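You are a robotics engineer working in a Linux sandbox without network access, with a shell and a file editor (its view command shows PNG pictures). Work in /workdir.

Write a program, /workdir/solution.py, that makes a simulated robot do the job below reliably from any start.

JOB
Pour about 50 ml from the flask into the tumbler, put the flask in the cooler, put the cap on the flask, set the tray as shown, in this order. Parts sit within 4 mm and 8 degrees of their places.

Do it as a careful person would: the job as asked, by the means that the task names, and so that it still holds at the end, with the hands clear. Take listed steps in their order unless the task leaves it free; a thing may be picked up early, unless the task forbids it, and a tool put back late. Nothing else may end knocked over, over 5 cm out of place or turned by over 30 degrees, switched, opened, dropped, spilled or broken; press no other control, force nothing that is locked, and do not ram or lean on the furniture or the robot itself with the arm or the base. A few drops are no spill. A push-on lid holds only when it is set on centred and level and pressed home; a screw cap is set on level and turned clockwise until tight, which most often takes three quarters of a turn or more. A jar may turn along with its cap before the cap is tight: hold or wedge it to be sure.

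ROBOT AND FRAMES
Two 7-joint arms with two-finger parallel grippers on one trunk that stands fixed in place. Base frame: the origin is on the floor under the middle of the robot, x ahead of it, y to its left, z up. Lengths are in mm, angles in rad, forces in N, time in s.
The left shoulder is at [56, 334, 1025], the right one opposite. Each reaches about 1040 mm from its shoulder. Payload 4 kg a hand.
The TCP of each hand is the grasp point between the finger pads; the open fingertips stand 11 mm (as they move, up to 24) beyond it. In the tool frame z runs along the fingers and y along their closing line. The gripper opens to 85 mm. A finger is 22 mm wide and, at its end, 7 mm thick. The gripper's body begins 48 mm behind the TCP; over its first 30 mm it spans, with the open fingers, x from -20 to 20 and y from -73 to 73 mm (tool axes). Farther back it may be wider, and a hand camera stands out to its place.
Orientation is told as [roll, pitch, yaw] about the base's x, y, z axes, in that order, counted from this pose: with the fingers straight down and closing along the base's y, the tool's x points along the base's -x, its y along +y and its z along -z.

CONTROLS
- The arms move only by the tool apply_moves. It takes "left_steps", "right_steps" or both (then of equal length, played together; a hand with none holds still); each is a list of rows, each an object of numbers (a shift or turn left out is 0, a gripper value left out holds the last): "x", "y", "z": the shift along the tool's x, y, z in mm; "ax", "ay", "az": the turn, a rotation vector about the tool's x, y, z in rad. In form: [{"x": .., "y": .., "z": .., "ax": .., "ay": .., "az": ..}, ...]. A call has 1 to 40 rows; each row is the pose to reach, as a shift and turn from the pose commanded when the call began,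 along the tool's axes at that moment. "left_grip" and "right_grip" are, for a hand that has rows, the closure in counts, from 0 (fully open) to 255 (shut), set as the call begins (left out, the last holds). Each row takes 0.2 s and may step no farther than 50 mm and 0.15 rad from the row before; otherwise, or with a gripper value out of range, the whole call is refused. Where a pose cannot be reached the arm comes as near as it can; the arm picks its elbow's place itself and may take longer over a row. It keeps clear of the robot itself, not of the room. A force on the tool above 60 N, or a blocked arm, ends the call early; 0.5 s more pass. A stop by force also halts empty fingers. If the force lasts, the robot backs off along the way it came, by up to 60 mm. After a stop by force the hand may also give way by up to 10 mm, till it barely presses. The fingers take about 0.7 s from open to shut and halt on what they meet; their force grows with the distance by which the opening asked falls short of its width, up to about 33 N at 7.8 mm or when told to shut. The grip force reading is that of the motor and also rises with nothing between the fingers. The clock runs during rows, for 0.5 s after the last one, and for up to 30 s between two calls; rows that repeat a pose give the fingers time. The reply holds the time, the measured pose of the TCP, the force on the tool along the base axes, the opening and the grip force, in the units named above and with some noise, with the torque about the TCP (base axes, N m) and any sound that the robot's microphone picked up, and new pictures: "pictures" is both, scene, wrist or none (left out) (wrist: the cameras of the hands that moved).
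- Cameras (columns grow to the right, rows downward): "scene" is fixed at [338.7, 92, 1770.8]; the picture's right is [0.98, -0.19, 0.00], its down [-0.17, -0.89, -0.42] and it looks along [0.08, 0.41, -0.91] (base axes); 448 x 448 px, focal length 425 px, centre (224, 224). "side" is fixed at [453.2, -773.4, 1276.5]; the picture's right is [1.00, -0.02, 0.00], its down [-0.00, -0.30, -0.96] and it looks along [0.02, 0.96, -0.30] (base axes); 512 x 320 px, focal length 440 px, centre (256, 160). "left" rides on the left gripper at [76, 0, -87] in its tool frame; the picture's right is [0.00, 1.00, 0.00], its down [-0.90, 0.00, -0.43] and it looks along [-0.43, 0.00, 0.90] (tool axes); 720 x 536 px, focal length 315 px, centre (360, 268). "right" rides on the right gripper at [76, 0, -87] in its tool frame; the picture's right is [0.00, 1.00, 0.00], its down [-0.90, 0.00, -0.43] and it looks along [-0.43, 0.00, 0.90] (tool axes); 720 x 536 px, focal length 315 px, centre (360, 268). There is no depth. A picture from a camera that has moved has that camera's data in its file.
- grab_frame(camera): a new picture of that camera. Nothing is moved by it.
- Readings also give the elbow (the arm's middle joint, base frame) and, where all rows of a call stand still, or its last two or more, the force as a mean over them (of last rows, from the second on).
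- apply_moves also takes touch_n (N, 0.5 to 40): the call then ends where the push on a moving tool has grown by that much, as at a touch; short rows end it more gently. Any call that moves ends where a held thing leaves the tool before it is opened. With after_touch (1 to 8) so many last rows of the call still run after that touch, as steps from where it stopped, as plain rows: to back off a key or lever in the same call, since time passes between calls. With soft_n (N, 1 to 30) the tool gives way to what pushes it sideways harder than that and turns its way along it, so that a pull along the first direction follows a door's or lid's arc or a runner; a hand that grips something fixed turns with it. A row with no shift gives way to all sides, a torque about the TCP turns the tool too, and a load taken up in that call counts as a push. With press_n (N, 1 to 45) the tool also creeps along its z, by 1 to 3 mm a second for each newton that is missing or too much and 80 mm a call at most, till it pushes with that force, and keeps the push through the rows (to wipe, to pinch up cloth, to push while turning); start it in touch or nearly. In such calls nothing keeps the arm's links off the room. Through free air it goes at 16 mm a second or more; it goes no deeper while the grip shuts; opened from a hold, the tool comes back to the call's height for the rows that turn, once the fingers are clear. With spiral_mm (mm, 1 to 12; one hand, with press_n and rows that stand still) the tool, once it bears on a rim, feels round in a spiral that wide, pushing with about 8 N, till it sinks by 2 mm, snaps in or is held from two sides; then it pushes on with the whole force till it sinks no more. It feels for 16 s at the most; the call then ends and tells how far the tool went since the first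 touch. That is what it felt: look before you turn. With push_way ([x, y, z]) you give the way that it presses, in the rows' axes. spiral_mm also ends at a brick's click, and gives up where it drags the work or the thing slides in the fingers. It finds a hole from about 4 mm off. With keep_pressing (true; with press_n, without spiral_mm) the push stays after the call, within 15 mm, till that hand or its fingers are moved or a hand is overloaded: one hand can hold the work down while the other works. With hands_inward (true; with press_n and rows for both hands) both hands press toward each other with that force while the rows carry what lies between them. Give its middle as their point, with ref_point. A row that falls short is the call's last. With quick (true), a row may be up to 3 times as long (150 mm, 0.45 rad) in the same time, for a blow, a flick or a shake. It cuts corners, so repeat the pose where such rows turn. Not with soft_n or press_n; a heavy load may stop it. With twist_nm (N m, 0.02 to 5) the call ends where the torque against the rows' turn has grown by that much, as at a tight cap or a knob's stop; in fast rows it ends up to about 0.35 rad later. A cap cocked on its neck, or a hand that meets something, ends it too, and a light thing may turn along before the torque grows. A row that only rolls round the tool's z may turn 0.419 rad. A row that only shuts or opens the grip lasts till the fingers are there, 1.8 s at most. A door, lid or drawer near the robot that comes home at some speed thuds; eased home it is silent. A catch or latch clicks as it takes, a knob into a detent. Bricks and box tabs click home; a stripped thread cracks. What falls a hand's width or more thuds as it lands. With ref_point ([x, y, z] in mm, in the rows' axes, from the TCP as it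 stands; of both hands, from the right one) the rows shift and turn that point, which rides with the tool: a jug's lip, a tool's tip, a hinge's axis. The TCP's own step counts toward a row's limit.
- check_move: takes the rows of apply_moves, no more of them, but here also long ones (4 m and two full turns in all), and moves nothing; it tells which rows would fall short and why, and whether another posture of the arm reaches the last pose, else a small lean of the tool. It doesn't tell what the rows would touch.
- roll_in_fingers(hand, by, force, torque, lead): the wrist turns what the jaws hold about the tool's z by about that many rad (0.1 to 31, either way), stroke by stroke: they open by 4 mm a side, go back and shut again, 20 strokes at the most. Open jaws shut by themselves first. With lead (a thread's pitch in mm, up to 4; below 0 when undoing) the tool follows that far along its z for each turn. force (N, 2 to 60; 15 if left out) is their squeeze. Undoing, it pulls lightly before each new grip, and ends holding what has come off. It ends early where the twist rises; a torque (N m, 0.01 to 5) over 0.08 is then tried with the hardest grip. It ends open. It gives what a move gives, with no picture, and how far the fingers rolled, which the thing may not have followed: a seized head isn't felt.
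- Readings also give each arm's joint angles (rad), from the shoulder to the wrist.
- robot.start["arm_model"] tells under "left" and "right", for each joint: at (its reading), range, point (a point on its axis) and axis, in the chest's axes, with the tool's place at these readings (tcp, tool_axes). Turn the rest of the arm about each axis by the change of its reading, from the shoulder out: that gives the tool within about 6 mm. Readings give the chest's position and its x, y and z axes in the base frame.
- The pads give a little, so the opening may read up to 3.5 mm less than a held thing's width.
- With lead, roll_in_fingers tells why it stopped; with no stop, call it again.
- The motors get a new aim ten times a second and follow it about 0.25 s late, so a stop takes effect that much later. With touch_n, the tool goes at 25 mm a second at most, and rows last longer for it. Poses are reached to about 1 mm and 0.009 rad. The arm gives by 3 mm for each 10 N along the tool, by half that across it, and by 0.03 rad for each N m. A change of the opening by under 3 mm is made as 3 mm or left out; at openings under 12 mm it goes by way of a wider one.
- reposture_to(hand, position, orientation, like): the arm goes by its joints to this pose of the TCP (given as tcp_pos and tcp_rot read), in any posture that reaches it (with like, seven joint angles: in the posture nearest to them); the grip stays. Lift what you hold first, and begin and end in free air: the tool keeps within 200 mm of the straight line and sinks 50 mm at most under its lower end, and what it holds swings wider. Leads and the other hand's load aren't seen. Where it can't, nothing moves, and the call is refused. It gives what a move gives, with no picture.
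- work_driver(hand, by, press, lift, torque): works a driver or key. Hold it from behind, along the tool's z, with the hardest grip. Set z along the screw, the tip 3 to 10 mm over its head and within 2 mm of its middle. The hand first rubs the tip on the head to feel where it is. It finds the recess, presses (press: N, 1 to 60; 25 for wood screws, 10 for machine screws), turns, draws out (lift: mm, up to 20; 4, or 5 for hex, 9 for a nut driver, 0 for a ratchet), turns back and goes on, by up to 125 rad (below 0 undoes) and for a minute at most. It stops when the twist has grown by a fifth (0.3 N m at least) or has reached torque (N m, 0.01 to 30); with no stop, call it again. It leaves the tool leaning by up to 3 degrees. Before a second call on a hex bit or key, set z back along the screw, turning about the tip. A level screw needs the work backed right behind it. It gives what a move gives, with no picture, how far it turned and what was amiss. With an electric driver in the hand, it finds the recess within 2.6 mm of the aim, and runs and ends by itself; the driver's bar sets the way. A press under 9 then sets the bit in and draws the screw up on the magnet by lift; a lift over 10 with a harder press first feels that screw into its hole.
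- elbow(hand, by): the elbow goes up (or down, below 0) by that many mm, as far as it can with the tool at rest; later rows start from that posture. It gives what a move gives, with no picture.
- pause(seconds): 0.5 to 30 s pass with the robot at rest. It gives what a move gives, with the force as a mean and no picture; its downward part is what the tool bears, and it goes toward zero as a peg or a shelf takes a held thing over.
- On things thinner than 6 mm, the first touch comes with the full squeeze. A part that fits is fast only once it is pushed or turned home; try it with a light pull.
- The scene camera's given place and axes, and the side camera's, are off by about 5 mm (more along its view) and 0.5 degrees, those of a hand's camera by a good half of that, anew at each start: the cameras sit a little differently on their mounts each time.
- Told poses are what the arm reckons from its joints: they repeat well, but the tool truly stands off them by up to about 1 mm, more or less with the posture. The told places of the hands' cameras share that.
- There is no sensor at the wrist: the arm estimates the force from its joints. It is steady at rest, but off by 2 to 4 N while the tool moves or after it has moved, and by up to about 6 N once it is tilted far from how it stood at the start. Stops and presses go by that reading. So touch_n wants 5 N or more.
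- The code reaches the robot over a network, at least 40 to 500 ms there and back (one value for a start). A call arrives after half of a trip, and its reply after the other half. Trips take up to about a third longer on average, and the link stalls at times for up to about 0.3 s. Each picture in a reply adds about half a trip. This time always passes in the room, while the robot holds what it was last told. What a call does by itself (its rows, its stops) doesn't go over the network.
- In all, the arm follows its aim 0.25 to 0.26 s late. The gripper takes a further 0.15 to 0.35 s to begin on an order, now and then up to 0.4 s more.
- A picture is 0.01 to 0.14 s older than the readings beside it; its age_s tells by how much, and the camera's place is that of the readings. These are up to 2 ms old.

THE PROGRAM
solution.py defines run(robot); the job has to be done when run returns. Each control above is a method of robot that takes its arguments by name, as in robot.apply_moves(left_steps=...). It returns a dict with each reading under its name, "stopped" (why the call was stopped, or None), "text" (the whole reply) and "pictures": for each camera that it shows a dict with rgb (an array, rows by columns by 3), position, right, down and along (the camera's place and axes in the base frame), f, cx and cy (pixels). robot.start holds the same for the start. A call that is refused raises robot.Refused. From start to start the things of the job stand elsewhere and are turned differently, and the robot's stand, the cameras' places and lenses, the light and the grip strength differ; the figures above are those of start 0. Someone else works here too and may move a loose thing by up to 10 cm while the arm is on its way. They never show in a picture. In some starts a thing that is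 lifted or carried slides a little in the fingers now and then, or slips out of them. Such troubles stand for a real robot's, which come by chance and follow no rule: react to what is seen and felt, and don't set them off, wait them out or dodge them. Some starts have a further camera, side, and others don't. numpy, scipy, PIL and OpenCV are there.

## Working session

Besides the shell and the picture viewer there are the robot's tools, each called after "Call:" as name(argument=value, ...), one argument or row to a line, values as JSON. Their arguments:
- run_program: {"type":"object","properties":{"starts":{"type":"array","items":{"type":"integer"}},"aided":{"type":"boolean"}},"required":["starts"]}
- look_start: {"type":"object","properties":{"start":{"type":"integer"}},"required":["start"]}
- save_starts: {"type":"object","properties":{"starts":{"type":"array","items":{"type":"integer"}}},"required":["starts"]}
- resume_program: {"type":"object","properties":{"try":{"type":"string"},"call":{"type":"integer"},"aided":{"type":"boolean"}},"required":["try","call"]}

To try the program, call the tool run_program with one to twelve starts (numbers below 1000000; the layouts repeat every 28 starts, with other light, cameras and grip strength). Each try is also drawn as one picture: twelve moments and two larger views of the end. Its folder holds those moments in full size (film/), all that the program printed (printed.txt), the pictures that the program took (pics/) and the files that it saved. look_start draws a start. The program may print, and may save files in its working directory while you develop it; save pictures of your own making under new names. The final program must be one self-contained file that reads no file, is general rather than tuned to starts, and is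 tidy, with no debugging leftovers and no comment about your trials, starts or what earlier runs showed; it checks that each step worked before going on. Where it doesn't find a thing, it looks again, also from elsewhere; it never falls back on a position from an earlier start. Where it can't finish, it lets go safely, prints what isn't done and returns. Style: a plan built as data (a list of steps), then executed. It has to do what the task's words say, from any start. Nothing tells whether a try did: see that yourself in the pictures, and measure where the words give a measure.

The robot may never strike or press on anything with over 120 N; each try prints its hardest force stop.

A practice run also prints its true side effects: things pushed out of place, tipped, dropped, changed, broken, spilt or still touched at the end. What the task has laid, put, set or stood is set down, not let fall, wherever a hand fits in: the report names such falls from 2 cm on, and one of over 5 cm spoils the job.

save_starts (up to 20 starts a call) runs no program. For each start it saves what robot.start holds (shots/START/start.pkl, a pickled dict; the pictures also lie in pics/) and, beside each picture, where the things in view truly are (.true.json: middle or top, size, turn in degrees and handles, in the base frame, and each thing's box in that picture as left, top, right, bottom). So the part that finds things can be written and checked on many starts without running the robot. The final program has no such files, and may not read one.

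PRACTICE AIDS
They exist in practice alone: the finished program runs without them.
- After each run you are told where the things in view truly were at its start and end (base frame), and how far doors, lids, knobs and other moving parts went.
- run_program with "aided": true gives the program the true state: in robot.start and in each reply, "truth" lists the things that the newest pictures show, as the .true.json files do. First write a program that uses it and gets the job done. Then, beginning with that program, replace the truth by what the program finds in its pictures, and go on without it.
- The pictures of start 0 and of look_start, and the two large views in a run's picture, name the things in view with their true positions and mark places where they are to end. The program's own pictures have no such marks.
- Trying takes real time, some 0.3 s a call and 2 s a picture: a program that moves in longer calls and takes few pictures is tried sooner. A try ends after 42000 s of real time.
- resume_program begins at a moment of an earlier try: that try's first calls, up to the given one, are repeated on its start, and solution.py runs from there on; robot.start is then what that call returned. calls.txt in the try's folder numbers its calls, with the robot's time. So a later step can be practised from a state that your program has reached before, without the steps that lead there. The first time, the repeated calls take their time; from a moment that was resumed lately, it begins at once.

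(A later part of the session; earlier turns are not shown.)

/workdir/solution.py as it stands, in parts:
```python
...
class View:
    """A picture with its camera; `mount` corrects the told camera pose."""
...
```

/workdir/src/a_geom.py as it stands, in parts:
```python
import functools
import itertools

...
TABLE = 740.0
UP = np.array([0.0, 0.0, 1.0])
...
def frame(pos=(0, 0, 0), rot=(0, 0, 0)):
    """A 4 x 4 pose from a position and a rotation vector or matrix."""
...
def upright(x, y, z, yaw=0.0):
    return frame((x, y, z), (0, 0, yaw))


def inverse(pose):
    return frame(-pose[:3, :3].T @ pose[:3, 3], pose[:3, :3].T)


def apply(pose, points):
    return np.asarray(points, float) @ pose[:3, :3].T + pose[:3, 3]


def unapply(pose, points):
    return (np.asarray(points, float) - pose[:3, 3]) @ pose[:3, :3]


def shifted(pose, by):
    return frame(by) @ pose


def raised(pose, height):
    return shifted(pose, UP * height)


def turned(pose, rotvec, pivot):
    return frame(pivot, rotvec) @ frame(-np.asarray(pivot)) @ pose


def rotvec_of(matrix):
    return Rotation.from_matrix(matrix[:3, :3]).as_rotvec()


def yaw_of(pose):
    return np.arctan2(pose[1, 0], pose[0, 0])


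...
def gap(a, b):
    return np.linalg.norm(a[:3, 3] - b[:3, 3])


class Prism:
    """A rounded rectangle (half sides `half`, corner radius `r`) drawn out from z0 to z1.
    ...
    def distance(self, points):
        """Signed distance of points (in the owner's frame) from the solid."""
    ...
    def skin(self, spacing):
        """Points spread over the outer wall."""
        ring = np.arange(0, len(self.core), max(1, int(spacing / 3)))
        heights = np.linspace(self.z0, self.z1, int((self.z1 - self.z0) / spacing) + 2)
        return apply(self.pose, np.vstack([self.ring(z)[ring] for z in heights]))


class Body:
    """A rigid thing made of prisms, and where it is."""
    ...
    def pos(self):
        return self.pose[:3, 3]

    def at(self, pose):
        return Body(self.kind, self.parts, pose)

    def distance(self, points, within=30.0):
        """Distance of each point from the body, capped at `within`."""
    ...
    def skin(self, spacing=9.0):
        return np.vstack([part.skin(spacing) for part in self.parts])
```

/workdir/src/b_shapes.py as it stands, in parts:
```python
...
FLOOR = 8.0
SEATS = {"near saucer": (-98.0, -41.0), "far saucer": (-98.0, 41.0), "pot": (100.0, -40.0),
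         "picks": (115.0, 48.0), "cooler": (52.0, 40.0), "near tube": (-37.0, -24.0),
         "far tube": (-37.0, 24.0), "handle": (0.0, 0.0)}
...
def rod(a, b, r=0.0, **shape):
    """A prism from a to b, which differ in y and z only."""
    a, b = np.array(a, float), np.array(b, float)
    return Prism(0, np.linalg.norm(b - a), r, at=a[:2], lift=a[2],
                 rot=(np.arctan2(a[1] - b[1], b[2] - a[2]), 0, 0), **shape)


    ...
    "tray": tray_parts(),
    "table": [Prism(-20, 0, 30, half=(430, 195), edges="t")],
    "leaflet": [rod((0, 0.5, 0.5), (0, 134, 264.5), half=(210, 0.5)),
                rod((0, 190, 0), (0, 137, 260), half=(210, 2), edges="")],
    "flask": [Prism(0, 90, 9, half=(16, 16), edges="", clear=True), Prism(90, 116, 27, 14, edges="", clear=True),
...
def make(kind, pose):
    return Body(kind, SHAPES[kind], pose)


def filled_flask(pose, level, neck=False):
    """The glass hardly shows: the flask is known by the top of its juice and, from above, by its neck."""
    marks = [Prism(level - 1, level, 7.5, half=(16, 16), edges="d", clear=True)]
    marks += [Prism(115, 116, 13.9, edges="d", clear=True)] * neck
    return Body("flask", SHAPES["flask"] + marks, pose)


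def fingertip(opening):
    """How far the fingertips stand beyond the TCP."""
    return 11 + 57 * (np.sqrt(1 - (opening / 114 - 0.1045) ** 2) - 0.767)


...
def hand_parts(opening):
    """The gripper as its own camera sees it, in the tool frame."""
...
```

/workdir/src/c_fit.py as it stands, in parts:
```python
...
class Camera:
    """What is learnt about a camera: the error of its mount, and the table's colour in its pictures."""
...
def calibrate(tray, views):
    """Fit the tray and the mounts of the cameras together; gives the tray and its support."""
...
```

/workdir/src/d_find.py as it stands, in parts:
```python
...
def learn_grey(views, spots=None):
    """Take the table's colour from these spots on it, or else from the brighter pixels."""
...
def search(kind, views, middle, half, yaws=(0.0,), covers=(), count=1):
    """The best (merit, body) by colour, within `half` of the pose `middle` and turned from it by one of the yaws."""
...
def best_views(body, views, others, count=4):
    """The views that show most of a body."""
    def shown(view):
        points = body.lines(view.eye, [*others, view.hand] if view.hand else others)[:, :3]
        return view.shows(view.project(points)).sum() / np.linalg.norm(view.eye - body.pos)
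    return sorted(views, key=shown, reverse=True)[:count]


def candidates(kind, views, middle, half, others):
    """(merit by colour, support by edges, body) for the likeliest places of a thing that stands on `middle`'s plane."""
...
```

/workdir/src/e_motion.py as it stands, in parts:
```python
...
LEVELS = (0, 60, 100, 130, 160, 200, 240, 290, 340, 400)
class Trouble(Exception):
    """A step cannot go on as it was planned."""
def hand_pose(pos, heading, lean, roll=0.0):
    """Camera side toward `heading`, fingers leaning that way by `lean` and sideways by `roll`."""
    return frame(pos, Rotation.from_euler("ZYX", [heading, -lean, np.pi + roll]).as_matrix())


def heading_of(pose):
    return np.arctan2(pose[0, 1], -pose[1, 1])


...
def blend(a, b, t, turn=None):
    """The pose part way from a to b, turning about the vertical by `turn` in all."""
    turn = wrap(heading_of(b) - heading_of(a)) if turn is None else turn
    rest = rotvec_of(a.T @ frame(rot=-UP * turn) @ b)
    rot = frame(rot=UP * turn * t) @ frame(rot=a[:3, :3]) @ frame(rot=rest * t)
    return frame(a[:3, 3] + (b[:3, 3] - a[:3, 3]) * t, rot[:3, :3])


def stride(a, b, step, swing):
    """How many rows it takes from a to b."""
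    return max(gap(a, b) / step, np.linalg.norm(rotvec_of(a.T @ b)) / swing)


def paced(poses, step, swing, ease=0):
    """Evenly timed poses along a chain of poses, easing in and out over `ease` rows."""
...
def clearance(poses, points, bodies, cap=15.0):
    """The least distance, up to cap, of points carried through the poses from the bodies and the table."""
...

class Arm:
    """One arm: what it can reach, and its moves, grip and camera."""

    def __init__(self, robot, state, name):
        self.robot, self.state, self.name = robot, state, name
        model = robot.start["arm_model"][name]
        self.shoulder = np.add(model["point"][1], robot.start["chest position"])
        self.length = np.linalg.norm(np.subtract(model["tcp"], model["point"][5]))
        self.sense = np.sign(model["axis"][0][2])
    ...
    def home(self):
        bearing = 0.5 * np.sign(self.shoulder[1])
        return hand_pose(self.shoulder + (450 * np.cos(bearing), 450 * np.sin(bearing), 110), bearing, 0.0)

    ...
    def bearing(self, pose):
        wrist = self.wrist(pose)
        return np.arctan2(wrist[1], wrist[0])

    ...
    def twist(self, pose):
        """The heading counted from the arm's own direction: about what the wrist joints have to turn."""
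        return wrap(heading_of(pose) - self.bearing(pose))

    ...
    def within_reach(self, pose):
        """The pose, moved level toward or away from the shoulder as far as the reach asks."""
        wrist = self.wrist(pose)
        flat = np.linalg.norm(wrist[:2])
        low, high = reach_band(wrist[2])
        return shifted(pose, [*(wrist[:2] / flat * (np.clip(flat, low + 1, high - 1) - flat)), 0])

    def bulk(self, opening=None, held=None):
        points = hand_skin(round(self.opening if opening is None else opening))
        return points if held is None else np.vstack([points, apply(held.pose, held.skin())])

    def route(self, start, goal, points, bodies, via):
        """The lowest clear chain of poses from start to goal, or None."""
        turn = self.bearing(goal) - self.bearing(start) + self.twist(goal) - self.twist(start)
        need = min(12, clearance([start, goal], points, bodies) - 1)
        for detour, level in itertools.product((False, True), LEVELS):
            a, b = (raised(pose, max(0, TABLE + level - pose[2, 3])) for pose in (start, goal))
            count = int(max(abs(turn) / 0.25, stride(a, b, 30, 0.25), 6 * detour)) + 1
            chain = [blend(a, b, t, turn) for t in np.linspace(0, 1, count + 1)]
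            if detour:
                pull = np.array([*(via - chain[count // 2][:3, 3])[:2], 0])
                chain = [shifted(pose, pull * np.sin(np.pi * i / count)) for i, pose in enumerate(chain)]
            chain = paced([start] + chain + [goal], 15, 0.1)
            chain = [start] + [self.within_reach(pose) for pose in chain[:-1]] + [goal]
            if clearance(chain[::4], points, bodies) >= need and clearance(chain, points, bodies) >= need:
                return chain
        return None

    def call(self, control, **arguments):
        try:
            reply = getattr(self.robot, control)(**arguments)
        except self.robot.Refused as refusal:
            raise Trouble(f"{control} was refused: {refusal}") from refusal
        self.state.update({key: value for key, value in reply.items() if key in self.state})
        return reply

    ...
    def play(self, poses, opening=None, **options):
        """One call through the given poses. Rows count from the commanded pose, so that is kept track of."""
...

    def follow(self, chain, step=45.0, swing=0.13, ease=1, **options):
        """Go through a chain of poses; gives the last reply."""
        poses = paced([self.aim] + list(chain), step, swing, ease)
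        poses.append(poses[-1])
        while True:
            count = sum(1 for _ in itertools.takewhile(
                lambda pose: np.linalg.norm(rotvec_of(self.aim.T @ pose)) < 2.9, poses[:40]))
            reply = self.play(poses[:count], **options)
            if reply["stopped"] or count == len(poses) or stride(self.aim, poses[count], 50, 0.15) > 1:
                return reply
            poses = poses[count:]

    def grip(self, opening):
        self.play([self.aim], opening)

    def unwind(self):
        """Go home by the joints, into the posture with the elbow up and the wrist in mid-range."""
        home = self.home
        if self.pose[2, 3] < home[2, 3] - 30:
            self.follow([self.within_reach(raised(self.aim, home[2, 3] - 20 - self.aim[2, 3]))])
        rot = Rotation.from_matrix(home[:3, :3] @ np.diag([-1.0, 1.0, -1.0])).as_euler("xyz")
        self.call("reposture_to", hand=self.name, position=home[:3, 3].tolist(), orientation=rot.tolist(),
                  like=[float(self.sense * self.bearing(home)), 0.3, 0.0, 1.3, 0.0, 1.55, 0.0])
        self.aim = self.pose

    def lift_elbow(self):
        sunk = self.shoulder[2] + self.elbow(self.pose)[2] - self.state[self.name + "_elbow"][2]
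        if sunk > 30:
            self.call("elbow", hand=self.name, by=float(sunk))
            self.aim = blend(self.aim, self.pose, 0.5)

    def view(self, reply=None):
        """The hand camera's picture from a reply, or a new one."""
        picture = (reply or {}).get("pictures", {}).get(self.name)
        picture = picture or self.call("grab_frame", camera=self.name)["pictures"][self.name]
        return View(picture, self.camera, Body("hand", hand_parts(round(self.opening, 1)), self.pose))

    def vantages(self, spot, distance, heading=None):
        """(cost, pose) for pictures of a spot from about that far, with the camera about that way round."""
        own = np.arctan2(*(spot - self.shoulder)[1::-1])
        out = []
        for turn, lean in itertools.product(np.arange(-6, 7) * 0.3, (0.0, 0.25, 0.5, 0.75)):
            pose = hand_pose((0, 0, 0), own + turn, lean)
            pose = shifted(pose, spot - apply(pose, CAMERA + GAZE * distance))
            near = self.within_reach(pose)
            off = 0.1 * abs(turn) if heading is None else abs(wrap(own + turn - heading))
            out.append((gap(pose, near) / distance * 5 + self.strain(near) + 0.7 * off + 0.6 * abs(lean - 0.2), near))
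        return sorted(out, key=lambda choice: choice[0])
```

View /workdir/tmp/v.png

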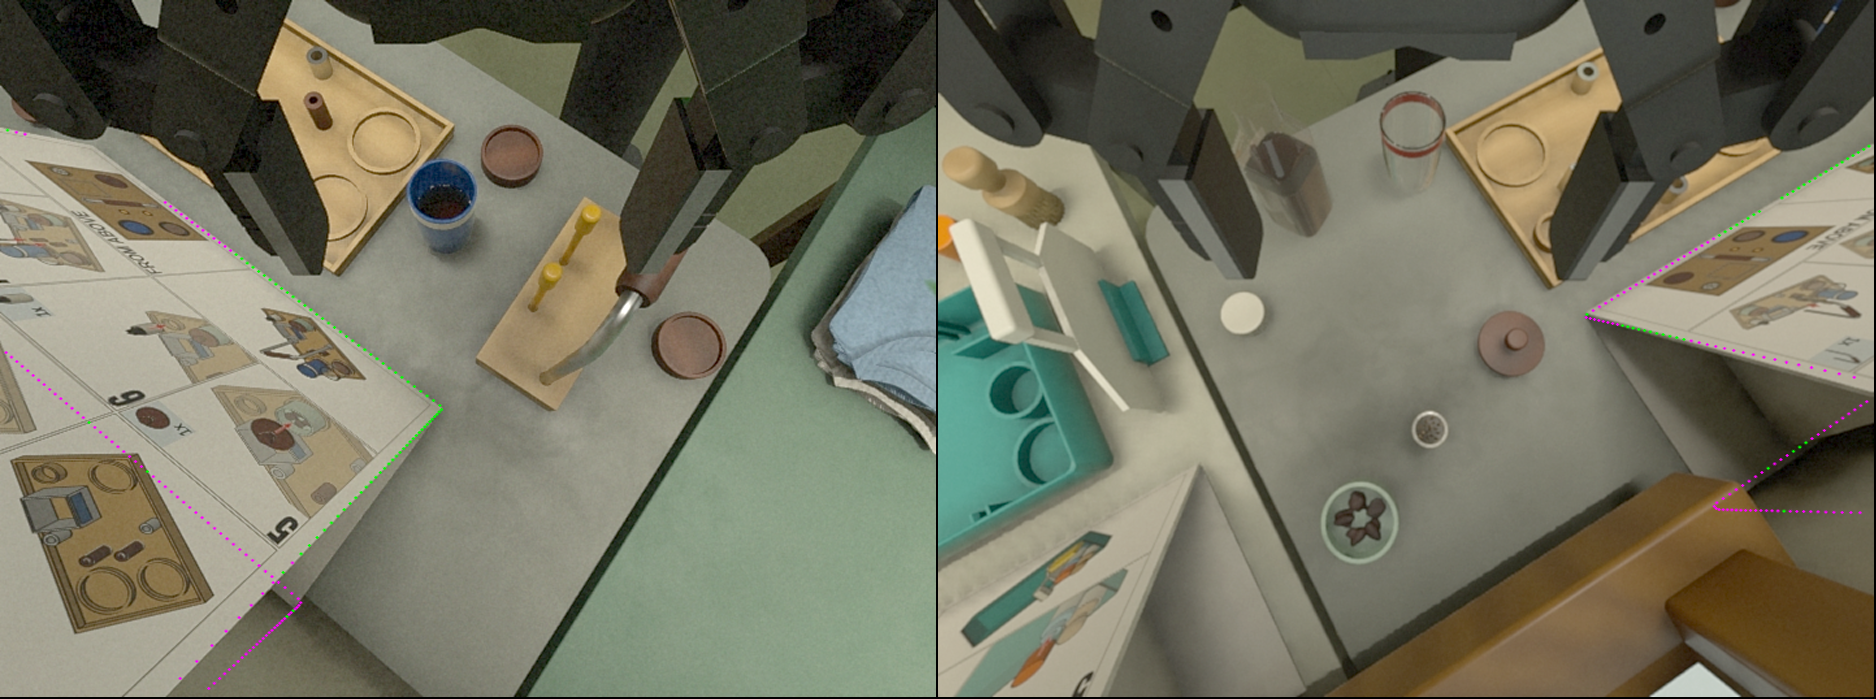

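```bash
cd /workdir && df -h . | tail -1 && python3 - <<'E'
s=open('src/e_motion.py').read()
old=s[s.index("    def route(self"):s.index("    def call(self")]
new='''    def route(self, goal, points, bodies, via):
        """The lowest clear way to the goal as legs (up, across, down), each a chain of poses; or None."""
        start = self.aim
        turn = self.bearing(goal) - self.bearing(start) + self.twist(goal) - self.twist(start)
        need = min(12, clearance([start, goal], points, bodies) - 1)
        for detour, level in itertools.product((False, True), LEVELS):
            a, b = (raised(pose, max(0, TABLE + level - pose[2, 3])) for pose in (start, goal))
            count = int(max(abs(turn) / 0.25, stride(a, b, 30, 0.25), 6 * detour)) + 1
            across = [blend(a, b, t, turn) for t in np.linspace(0, 1, count + 1)]
            if detour:
                pull = np.array([*(via - across[count // 2][:3, 3])[:2], 0])
                across = [shifted(pose, pull * np.sin(np.pi * i / count)) for i, pose in enumerate(across)]
            legs = [[self.within_reach(pose) for pose in paced(leg, 12, 0.08)]
                    for leg in ([start, a], across, [b, goal]) if stride(leg[0], leg[-1], 1, 0.01) > 1]
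            chain = [goal] + sum(legs, [])
            if clearance(chain[::5], points, bodies) >= need and clearance(chain, points, bodies) >= need:
                return legs
        return None

'''
s=s.replace(old,new)
old=s[s.index("    def follow(self"):s.index("    def grip(self")]
new='''    def follow(self, legs, step=45.0, swing=0.13, ease=1, **options):
        """Go through chains of poses, slowing down at the end of each; gives the last reply."""
        poses = [self.aim]
        for leg in legs:
            poses += paced([poses[-1], *leg], step, swing, ease)
        poses = poses[1:] + poses[-1:]
        while True:
            count = sum(1 for _ in itertools.takewhile(
                lambda pose: np.linalg.norm(rotvec_of(self.aim.T @ pose)) < 2.9, poses[:40]))
            reply = self.play(poses[:count], **options)
            if reply["stopped"] or count == len(poses) or stride(self.aim, poses[count], 50, 0.15) > 1:
                return reply
            poses = poses[count:]

    def move(self, goal, step=20.0, **options):
        """Go straight to the goal; tells whether nothing stopped the hand."""
        return not self.follow([[goal]], step, 0.06, **options)["stopped"]

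'''
s=s.replace(old,new)
s=s.replace("self.follow([self.within_reach(raised(self.aim, home[2, 3] - 20 - self.aim[2, 3]))])","self.move(self.within_reach(raised(self.aim, home[2, 3] - 20 - self.aim[2, 3])), 40)")
old=s[s.index("    def view(self"):s.index("    def vantages(")]
new='''    def view(self):
        picture = self.call("grab_frame", camera=self.name)["pictures"][self.name]
        return View(picture, self.camera, Body("hand", hand_parts(round(self.opening, 1)), self.pose))

'''
s=s.replace(old,new)
s=s.replace('''class Arm:''','''def crowding(poses, points, bodies):
    """A cost for each part of the bodies that the points come near; infinite if they all but touch."""
    cloud = np.vstack([apply(pose, points) for pose in poses])
    cost = 0.0
    for body in bodies:
        local = unapply(body.pose, cloud)
        for part in body.parts:
            near = local[((local - part.middle) ** 2).sum(1) < (part.reach + 12) ** 2]
            least = part.distance(near).min(initial=12)
            if least < 1:
                return np.inf
            cost += 1.5 * (1 - least / 12) ** 2
    return cost


class Arm:''')
open('src/e_motion.py','w').write(s)
s=open('src/b_shapes.py').read()
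s=s.replace('''    "table": [''','''    "neighbours": [Prism(0, 140, half=(150, 300), at=(x, 0)) for x in (-635, 635)]
    + [Prism(0, 280, half=(150, 120), at=(x, 180)) for x in (-635, 635)] + [Prism(0, 900, half=(800, 50), at=(0, 305))],
    "unexplored": [Prism(0, 185, half=(700, 400)), Prism(0, 280, half=(700, 150), at=(0, 340))]
    + [Prism(0, 280, half=(150, 150), at=(x, 200)) for x in (-610, 610)],
    "table": [''')
s=s.replace('''                rod((0, 190, 0), (0, 137, 260), half=(210, 2), edges="")],''','''                Prism(0, 240, half=(208, 32), at=(0, 160), edges=""), Prism(0, 120, half=(208, 32), at=(0, 96), edges="")],''')
open('src/b_shapes.py','w').write(s)
E
cat > src/f_scene.py <<'E'


# ---------------------------------------------------------------- keeping track of the things

# What stands on the table, the easiest to tell first.
LOOSE = ("block", "cup", "pot", "cap", "lid", "saucer", "saucer", "tumbler", "flask", "picks")
# What stands in the block, and where.
IN_BLOCK = (("handle", (-18, 0, 5)), ("stirrer", (22, -24, 5)), ("stirrer", (22, 24, 5)))


class Scene:
    """Where everything is, and the looking that keeps this true."""

    def __init__(self, robot):
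        self.robot = robot
        state = dict(robot.start)
        self.arms = [Arm(robot, state, name) for name in ("left", "right")]
        self.workers = self.arms
        self.tray = self.table = self.leaflet = self.room = None
        self.loose, self.seated = [], {}
        self.level = 0.0

    def things(self, *without):
        bodies = [self.tray, self.leaflet, *self.loose, *self.seated.values()]
        return [body for body in bodies if body and body not in without]

    def obstacles(self, *without):
        return self.things(*without) + [self.room]

    def go(self, arm, goal, opening=None):
        """Take the hand, and what it holds, to the goal on a clear way."""
        for other in self.arms:
            if other is not arm and gap(other.pose, other.home) > 20 and gap(goal, arm.home) > 20:
                self.go(other, other.home)
        arm.lift_elbow()
        points = arm.bulk(max(arm.opening, opening or 0), arm.held)
        legs = arm.route(goal, points, self.obstacles(), apply(self.tray.pose, (0, -150, 0)))
        if legs is None:
            raise Trouble("there is no clear way for the hand")
        pace = (30.0, 0.1, 2) if arm.held else (45.0, 0.13, 1)
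        reply = arm.follow(legs, *pace, opening=opening)
        if reply["stopped"] or stride(arm.pose, goal, 8, 0.04) > 1:
            raise Trouble(f"the hand did not arrive ({reply['stopped'] or 'out of reach'})")

    def look(self, spot, distance, heading=None, arms=None):
        """A picture of the spot from about that far."""
        choices = [(cost + gap(arm.pose, pose) / 1500, arm, pose)
                   for arm in arms or self.workers for cost, pose in arm.vantages(spot, distance, heading)]
        for _, arm, pose in sorted(choices, key=lambda choice: choice[0]):
            if clearance([pose], arm.bulk(85), self.obstacles()) >= 14:
                self.go(arm, pose, 85.0)
                return arm.view()
        raise Trouble("there is no free place to look from")

    def spot_tray(self):
        """The tray, roughly: in the scene camera's pictures from before and after the arms go home, else from the hands."""
        camera = Camera()
        views = [View(self.robot.start["pictures"]["scene"], camera)]
        for arm in sorted(self.arms, key=lambda arm: gap(arm.pose, arm.home)):
            arm.unwind()
        views.append(View(self.robot.grab_frame(camera="scene")["pictures"]["scene"], camera))
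        for arm, inward in [(None, 0), *itertools.product(self.arms, (0.0, 0.7, 1.3))]:
            if arm:
                swing = -UP * inward * np.sign(arm.shoulder[1])
                lookout = arm.within_reach(turned(turned(arm.home, arm.home[:3, 1] * -0.5, arm.home[:3, 3] + UP * 310),
                                                  swing, arm.shoulder))
                arm.move(lookout, 40)
                views = [arm.view()]
                arm.move(arm.home, 40)
            learn_grey(views)
            merit, tray = max((search("tray", [view], upright(520, 0, TABLE), (330, 700), np.arange(36) * np.pi / 36)[0]
                               for view in views), key=lambda found: found[0])
            if merit > 0.42:
                facing_away = tray.pose[:2, 1] @ tray.pos[:2] > 0
                return tray if facing_away else tray.at(tray.pose @ upright(0, 0, 0, np.pi))
        raise Trouble("the tray is not to be seen")

    def survey(self):
        """Find the tray, calibrate the hands' cameras on it, and find the rest."""
        self.tray = self.spot_tray()
        self.room = make("unexplored", self.tray.pose)
        reach = {arm: np.linalg.norm((arm.shoulder - self.tray.pos)[:2]) for arm in self.arms}
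        self.workers = [arm for arm in self.arms if reach[arm] <= max(800, min(reach.values()))]
        views = []
        for arm in self.workers:
            own = np.arctan2(*(self.tray.pos - arm.shoulder)[1::-1])
            views += [self.look(self.tray.pos, 320, own + turn, [arm]) for turn in (1.3, 0, -1.3)]
            for side in (1, -1):
                middle = apply(self.tray.pose, (side * 300, 0, 0))
                if arm is min(self.workers, key=lambda worker: np.linalg.norm(worker.shoulder - middle)):
                    views += [self.look(apply(self.tray.pose, (side * 310, y, 0)), 360,
                                        yaw_of(self.tray.pose) + np.pi / 2 + side * turn, [arm])
                              for y, turn in ((-50, 0.6), (130, -0.6))]
        learn_grey(views, apply(self.tray.pose, [(side * x, y, 0) for side in (1, -1)
                                                 for x in range(180, 401, 20) for y in range(-120, 101, 20)]))
        rough = search("tray", views, self.tray.pose, (40, 40), np.linspace(-0.09, 0.09, 13))[0][1]
        self.tray, backing = calibrate(rough, views)
        if backing < 0.6:
            raise Trouble("the tray does not look as it should")
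        turns = np.linspace(-0.28, 0.28, 29)
        self.table = search("table", views, self.tray.pose @ upright(0, 50, 0), (90, 90), turns)[0][1]
        leaflet = search("leaflet", views, self.tray.pose @ upright(0, 140, 0), (130, 70), turns)[0][1]
        self.leaflet = fit(leaflet, views, (4, 4, 0, 0, 0, 0.03), [self.tray], reach=8.0)[0]
        for kind in LOOSE:
            self.find(kind, views)
        self.room = make("neighbours", self.table.pose)

    def recognise(self, kind, views, middle, half):
        """Enter the thing among the loose ones if the views show it."""
        found = candidates("juice" if kind == "flask" else kind, views, middle, half, self.things())
        if not found or found[0][1] < 0.33 or found[0][0] + 2 * found[0][1] < 1.35:
            return None
        body = found[0][2]
        if kind == "flask":
            self.level = body.pos[2] - TABLE
            body = filled_flask(raised(body.pose, -self.level), self.level)
        self.loose.append(body)
        if kind == "block":
            for name, place in IN_BLOCK:
                part = make(name, body.pose @ upright(*place))
                self.loose.append(fit(part, best_views(part, views, [body]), (1, 1, 0, 0, 0, 0), [body])[0])
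        return body

    def find(self, kind, views, near=None):
        """Search the views, then new ones from round the place given, then new ones of the whole table."""
        views = list(views)
        whole = self.table.pose, (445, 210)
        stations = [(apply(self.table.pose, (x, y, 0)), turn, whole) for turn in (0.7, -0.7)
                    for x, y in ((330, -110), (330, 110), (0, -150), (-330, -110), (-330, 110))]
        if near is not None:
            stations = [(near, turn, (upright(*near[:2], TABLE), (130, 130))) for turn in (0, 0.9, -0.9)] + stations
        body = self.recognise(kind, views, *whole) if views else None
        for spot, turn, region in stations:
            if body:
                return body
            views = views[-5:] + [self.look(spot, 330, yaw_of(self.table.pose) + np.pi / 2 + turn)]
            body = self.recognise(kind, views, *region)
        if not body:
            raise Trouble(f"the {kind} is not to be seen")
        return body

    def refit_tray(self, view, *others):
        """Correct the tray's place, and that of all that sits on it, by a close picture."""
        tray, backing = fit(self.tray, [view], (1.5, 1.5, 0.5, 0, 0, 0.003), self.things(self.tray) + list(others), reach=2.5)
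        if backing > 0.45:
            change = tray.pose @ inverse(self.tray.pose)
            for body in (self.tray, *self.seated.values()):
                body.pose = change @ body.pose
        return backing > 0.45

    def confirm(self, body, views, reach=4.0):
        """Correct a standing thing's place by close pictures; tells whether it is there."""
        turn = {"flask": 0.05, "handle": 0.02, "block": 0.02}.get(body.kind, 0)
        tilt = {"stirrer": 0.02, "handle": 0.01}.get(body.kind, 0)
        found, backing = fit(body, views, (2.5, 2.5, 0.4, tilt, tilt, turn), self.things(body),
                             pivot=body.pos, reach=reach)
        if backing > 0.38:
            body.pose = found.pose
        return backing > 0.38

    def find_again(self, body):
        """Look for a loose thing that is no longer where it was."""
        self.loose.remove(body)
        return self.find(body.kind, [], body.pos)
E
cat > src/g_job.py <<'E'


# ---------------------------------------------------------------- handling the things

class Grip(NamedTuple):
    """How a kind of thing is held: its width, and how high above its foot the fingertips are."""
    width: float
    tip: float
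    leans: tuple = (0.0, 0.2, 0.35, 0.5)
    rolls: tuple = (0.0,)
    faces: int = 0


GRIPS = {"flask": Grip(50.0, 56.5, (0.785, 0.65), faces=4), "cap": Grip(36.8, 4.0), "saucer": Grip(57.4, 7.0),
         "cup": Grip(53.5, 48.0), "tumbler": Grip(53.2, 48.0), "pot": Grip(57.0, 14.0), "lid": Grip(17.2, 15.0),
         "picks": Grip(27.0, 20.0), "stirrer": Grip(12.2, 87.0),
         "handle": Grip(20.6, 154.0, (0.0, 0.2, 0.35), (-0.3, 0.3), faces=2)}


def height_of(body):
    return body.skin()[:, 2].max()


def headings(kind, pose):
    faces = GRIPS[kind].faces
    return yaw_of(pose) + np.pi / 2 + np.arange(faces or 24) * 2 * np.pi / (faces or 24)


def grasp_pose(kind, pose, heading, lean, roll):
    grip = GRIPS[kind]
    if kind == "handle":
        hand = hand_pose(apply(pose, (0, 0, 165)), heading, lean, roll)
        return hand @ frame((0, 0, 165 - grip.tip - fingertip(grip.width)))
    height = grip.tip + fingertip(grip.width) * np.cos(lean) + 11 * np.sin(lean)
    return hand_pose(apply(pose, (0, 0, height)), heading, lean)


def seating_pose(held, place, heading):
    """The hand's pose, about that way round, that stands the held thing upright on the place."""
    yaw = heading - heading_of(inverse(held.pose))
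    faces = GRIPS[held.kind].faces
    if faces:
        yaw = yaw_of(place) + np.round((yaw - yaw_of(place)) * faces / (2 * np.pi)) * 2 * np.pi / faces
    return upright(*place[:3, 3], yaw) @ inverse(held.pose)


class Job(Scene):
    """Picking up, setting down and pressing home."""

    def cheapest(self, arm, options, points, obstacles):
        """Of the options, each a list of poses, the (cost, poses) with the least strain and crowding."""
        best = np.inf, None
        for strain, poses in sorted(((max(map(arm.strain, poses)), poses) for poses in options), key=lambda o: o[0]):
            if strain < min(best[0], 1.0):
                cost = strain + 0.1 * abs(arm.twist(poses[0])) + crowding(poses, points, obstacles)
                best = min(best, (cost, poses), key=lambda option: option[0])
        return best

    def plan_seating(self, arm, held, place, rim, *without):
        poses = (seating_pose(held, place, heading) for heading in headings(held.kind, place))
        return self.cheapest(arm, [[pose, raised(pose, rim + 10), raised(pose, rim + 35)] for pose in poses],
                             arm.bulk(GRIPS[held.kind].width + 8), self.obstacles(*without))

    def plan_grasp(self, body, place, rim, further_cost=None):
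        """The arm, its grasp and the pose above it that suit both ends of the move best."""
        grip, best = GRIPS[body.kind], (np.inf, None, None)
        rise = height_of(body) - grip.tip + 14 if body.kind != "flask" else 95
        for lean, roll, arm in itertools.product(grip.leans, grip.rolls, self.workers):
            cost = 1.2 * abs(lean - grip.leans[0])
            if cost < best[0]:
                poses = (grasp_pose(body.kind, body.pose, heading, lean, roll) for heading in headings(body.kind, body.pose))
                taking, poses = self.cheapest(arm, [[pose, raised(pose, rise), raised(pose, rise / 2)] for pose in poses],
                                              arm.bulk(grip.width + 12), self.obstacles(body))
                cost += taking
            if cost < best[0]:
                held = body.at(inverse(poses[0]) @ body.pose)
                cost += self.plan_seating(arm, held, place, rim, body)[0]
                cost += further_cost(arm, held) if further_cost and cost < best[0] else 0
                best = min(best, (cost, arm, poses), key=lambda option: option[0])
        if best[1] is None:
            raise Trouble(f"no hand can get at the {body.kind}")
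        return best[1], *best[2][:2]

    def watch(self, arm):
        """A picture, and by it where the held thing sits in the fingers now."""
        view = arm.view()
        hand = view.hand.pose
        body = arm.held.at(hand @ arm.held.pose)
        steady, slid = (fit(body, [view], sigma, (), hand[:3, :3], hand[:3, 3], reach)
                        for sigma, reach in (((0.7, 0.5, 0.7, 0.006, 0.012, 0.006), 2.0), ((4, 0.6, 5, 0.015, 0.1, 0.015), 9.0)))
        found, backing = slid if slid[1] > steady[1] + 0.08 else steady
        if backing > 0.3:
            arm.held.pose = inverse(hand) @ found.pose
        return view

    def holds(self, arm):
        return abs(arm.opening - GRIPS[arm.held.kind].width + 1.5) < 4

    def take(self, body, place, rim, further_cost=None):
        """Pick a loose thing up so that it can be set on the place; gives the arm."""
        grip = GRIPS[body.kind]
        for _ in range(5):
            arm, grasp, above = self.plan_grasp(body, place, rim, further_cost)
            planned = body.pose
            self.go(arm, above, grip.width + 12)
            if not self.confirm(body, [arm.view()], 8.0):
                body = self.find_again(body)
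                continue
            if gap(planned, body.pose) > 4:
                continue
            grasp = body.pose @ inverse(planned) @ grasp
            arm.move(raised(grasp, above[2, 3] - grasp[2, 3]))
            if arm.move(grasp, 5.0, touch_n=8):
                planned = body.pose
                if self.confirm(body, [arm.view()]) and gap(planned, body.pose) < 3:
                    arm.held = body.at(inverse(arm.pose) @ body.pose)
                    arm.held.pose[1, 3] -= (apply(arm.held.pose, (0, 0, grip.tip + 8)))[1] * (body.kind != "handle")
                    arm.grip(0.0)
                    if self.holds(arm):
                        self.loose.remove(body)
                        self.watch(arm)
                        arm.move(raised(arm.aim, body.pos[2] - TABLE > 2 and 42 or 18), 8.0)
                        return arm
                    arm.held = None
                    arm.grip(grip.width + 12)
            arm.move(raised(arm.aim, above[2, 3] - arm.aim[2, 3]))
        raise Trouble(f"the {body.kind} could not be grasped")

    def foot(self, arm):
        return apply(arm.pose, arm.held.pos)

    def seat(self, arm, step):
        """Set the held thing into its seat and let go."""
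        cost, poses = self.plan_seating(arm, arm.held, self.place(step), step.rim)
        if poses is None:
            raise Trouble(f"the {step.kind} cannot be brought to its place")
        heading = heading_of(poses[0])
        self.go(arm, raised(poses[0], step.rim + 13))
        for attempt in range(4):
            for height in (step.rim + 5, step.rim + 2):
                view = self.watch(arm)
                self.refit_tray(view, arm.held.at(view.hand.pose @ arm.held.pose))
                arm.move(raised(seating_pose(arm.held, self.place(step), heading), height), 5.0)
            arm.move(raised(seating_pose(arm.held, self.place(step), heading), -1.0), 1.5, touch_n=6)
            self.watch(arm)
            if self.foot(arm)[2] - self.place(step)[2, 3] < step.proud + 1.8:
                break
            arm.move(raised(seating_pose(arm.held, self.place(step), heading), step.rim + 5), 5.0)
        body = arm.held.at(arm.pose @ arm.held.pose)
        arm.held = None
        arm.grip(GRIPS[step.kind].width + 8)
        self.seated[step.name] = body
        arm.move(raised(arm.aim, height_of(body) - GRIPS[step.kind].tip + 14))
        self.confirm(body, [arm.view()])

    def place(self, step):
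        base = self.seated[step.on] if step.on else self.tray
        return upright(*apply(base.pose, step.at), yaw_of(base.pose))

    def pick(self, kind):
        return min((body for body in self.loose if body.kind == kind), key=lambda body: gap(body.pose, self.tray.pose))

    def press(self, arm, step):
        body = self.seated[step.name]
        top = apply(body.pose, (0, 0, height_of(body)))
        options = [[hand_pose(top + UP * (height + fingertip(0)), heading, 0.0) for height in (0, 12)]
                   for heading in headings(step.kind, body.pose)]
        cost, poses = self.cheapest(arm, options, arm.bulk(0), self.obstacles(body))
        if poses is None:
            raise Trouble(f"the {step.kind} cannot be pressed")
        arm.grip(0.0)
        self.go(arm, poses[1])
        arm.move(raised(poses[0], -3), 2.0, touch_n=6)
        for force in (15, 30, 45):
            arm.play([arm.aim] * 8, press_n=force)
        arm.move(raised(arm.aim, 35))
        arm.grip(60.0)
        self.confirm(body, [arm.view()])

    def put(self, step):
        self.seat(self.take(self.pick(step.kind), self.place(step), step.rim), step)
E
cat > src/z_plan.py <<'E'


# ---------------------------------------------------------------- the plan

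class Put(NamedTuple):
    """A thing goes to `at` on the tray or on an earlier step's thing, past a rim that high."""
    name: str
    kind: str
    on: str
    at: tuple
    rim: float
    proud: float = 0.0


PLAN = [
    Put("flask in the cooler", "flask", "", (*SEATS["cooler"], FLOOR), 32),
    Put("cap on the flask", "cap", "flask in the cooler", (0, 0, 124), 14, 8),
    Put("far saucer", "saucer", "", (*SEATS["far saucer"], FLOOR), 5),
    Put("near saucer", "saucer", "", (*SEATS["near saucer"], FLOOR), 5),
    Put("cup on the far saucer", "cup", "far saucer", (0, 0, 12), 4),
    Put("tumbler on the near saucer", "tumbler", "near saucer", (0, 0, 12), 4),
    Put("plum pot", "pot", "", (*SEATS["pot"], FLOOR), 5),
    Put("lid on the pot", "lid", "plum pot", (0, 0, 29.5), 6.5, 5),
    Put("toothpick pot", "picks", "", (*SEATS["picks"], FLOOR), 12),
    Put("far stirrer", "stirrer", "", (*SEATS["far tube"], FLOOR), 28),
    Put("near stirrer", "stirrer", "", (*SEATS["near tube"], FLOOR), 28),
    Put("handle", "handle", "", (0, 0, FLOOR), 18, 8),
]
E
sed -i 's/^import itertools$/import itertools\nfrom typing import NamedTuple/' src/a_geom.py
cat > t_dbg.py <<'E'

import pickle,sys,traceback,time
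np.set_printoptions(precision=1,suppress=True,linewidth=200)
LOG=[]; VIEWS=[]; JOB=[None]
_call=Arm.call
def call(self,control,**a):
    r=_call(self,control,**a)
    extra={k:v for k,v in r.items() if not k.startswith(('left','right','chest')) and k not in('text','pictures','truth','time_s') and v}
    tail=[l for l in r['text'].split('\n') if not l.startswith(('left','right','chest','time_s','truth'))]
    LOG.append(dict(n=len(LOG),arm=self.name,control=control,opt={k:v for k,v in a.items() if 'steps' not in k},rows=len(a.get(self.name+'_steps',())),t=r.get('time_s'),pose=self.pose,open=self.opening,force=self.state[self.name+'_wrist_force'],q=self.joints,extra=extra,tail=tail,truth=r.get('truth'),by=[f.name for f in traceback.extract_stack()[-6:-1]]))
    return r
Arm.call=call
_view=Arm.view
def view(self):
    v=_view(self); j=JOB[0]
    VIEWS.append(dict(n=len(LOG)-1,png=cv2.imencode('.png',v.rgb)[1],told=v.told.copy(),f=v.f,centre=v.centre,side=self.name,hand=v.hand.pose,open=self.opening,mount=self.camera.mount,grey=self.camera.grey,level=j.level,
      things=[(b.kind,b.pose.copy()) for b in j.things()],held=self.held and (self.held.kind,self.held.pose.copy()),by=[f.name for f in traceback.extract_stack()[-4:-1]]))
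    v.n=len(VIEWS)-1
    return v
Arm.view=view
_fit=fit; FITS=[]
def fit(body,views,sigma,*a,**k):
    b,s=_fit(body,views,sigma,*a,**k)
    FITS.append(dict(kind=body.kind,views=[getattr(v,'n',-1) for v in views],before=body.pose.copy(),after=b.pose.copy(),s=s,sigma=sigma,by=traceback.extract_stack()[-2].name))
    return b,s
def save(): pickle.dump(dict(log=LOG,views=VIEWS,fits=FITS),open('dbg.pkl','wb'))
E
cat > t_run.py <<'E'
def run(robot):
    job=JOB[0]=Job(robot)
    try:
        job.survey()
        for step in PLAN:
            try:
                arm=job.take(job.pick(step.kind),job.place(step),step.rim); job.seat(arm,step)
                if step.proud: job.press(arm,step)
                print(step.name,unapply(job.place(step),job.seated[step.name].pos),len(LOG))
            except Trouble as e:
                print(step.name,'TROUBLE',e); break
    finally: save()
E
cat src/*.py t_dbg.py t_run.py > solution.py; python3 -c "import solution"
```

```text
/dev/vda        252G  1.8G   80G   3% /
```

Call:
run_program(
  starts=[3],
  aided=true,
)

```text
start 3: the program ran to its end; ended at 480 s after 270 calls; force stops 0; side effects: none; picture: runs/010_start3/film.png
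truly, at the start (base frame, mm): flask middle [617.0, -476.0, 809.0], turned -7.0 degrees; tumbler middle [582.0, -298.0, 774.0], turned -170.0 degrees; cooler top [694.0, -131.0, 748.0], turned 99.0 degrees; bamboo drinks tray middle [647.0, -86.0, 760.0], turned -81.0 degrees; wooden saucer middle [588.0, 129.0, 748.0], turned -98.0 degrees; wooden saucer middle [674.0, 129.0, 748.0], turned 91.0 degrees; blue tea cup middle [876.0, 193.0, 774.0], turned 66.0 degrees; drink stirrer middle [642.0, 208.0, 799.0], turned -88.0 degrees; drink stirrer middle [690.0, 210.0, 799.0], turned -88.0 degrees; smoked plum pot middle [642.0, -385.0, 758.0], turned 129.0 degrees; toothpick pot middle [699.0, -286.0, 769.0], turned 66.0 degrees; wooden pot lid middle [821.0, -423.0, 755.0], turned 101.0 degrees; carrying handle middle [665.0, 249.0, 833.0], turned -88.0 degrees; drilled block middle [665.0, 231.0, 756.0], turned 2.0 degrees
truly, at the end (base frame, mm): flask middle [696.0, -130.0, 817.0], turned 7.0 degrees; tumbler middle [592.0, 5.0, 794.0], turned -132.0 degrees; cooler top [695.0, -131.0, 748.0], turned 99.0 degrees; bamboo drinks tray middle [648.0, -86.0, 760.0], turned -81.0 degrees; wooden saucer middle [592.0, 5.0, 756.0], turned -118.0 degrees; wooden saucer middle [673.0, 18.0, 756.0], turned 25.0 degrees; blue tea cup middle [674.0, 16.0, 794.0], turned 28.0 degrees; drink stirrer middle [664.0, -44.0, 802.0], turned 159.0 degrees; drink stirrer middle [690.0, 210.0, 799.0], turned -88.0 degrees; smoked plum pot middle [624.0, -190.0, 766.0], turned -161.0 degrees; toothpick pot middle [713.0, -192.0, 777.0], turned 135.0 degrees; wooden pot lid middle [625.0, -189.0, 794.0], turned 81.0 degrees; carrying handle middle [665.0, 249.0, 833.0], turned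 -88.0 degrees; drilled block middle [666.0, 231.0, 756.0], turned 2.0 degrees; cap middle [696.0, -130.0, 881.0], turned 93.0 degrees; leaflet middle [891.0, -90.0, 873.0], turned -91.0 degrees
flask in the cooler [-1.4  0.3 -1. ] 41
cap on the flask [0.1 1.9 2.7] 82
far saucer [-0.1  0.3  0.2] 101
near saucer [-0.2  0.1  0.4] 119
cup on the far saucer [-0.1  1.9  0.4] 137
tumbler on the near saucer [-0.6  0.8 -0. ] 156
plum pot [-0.8  0.7  0.7] 174
lid on the pot [0.8 0.6 0.4] 201
toothpick pot [0.2 0.2 0.7] 219
far stirrer [0.6 0.9 1.1] 238
near stirrer TROUBLE the stirrer could not be grasped
```

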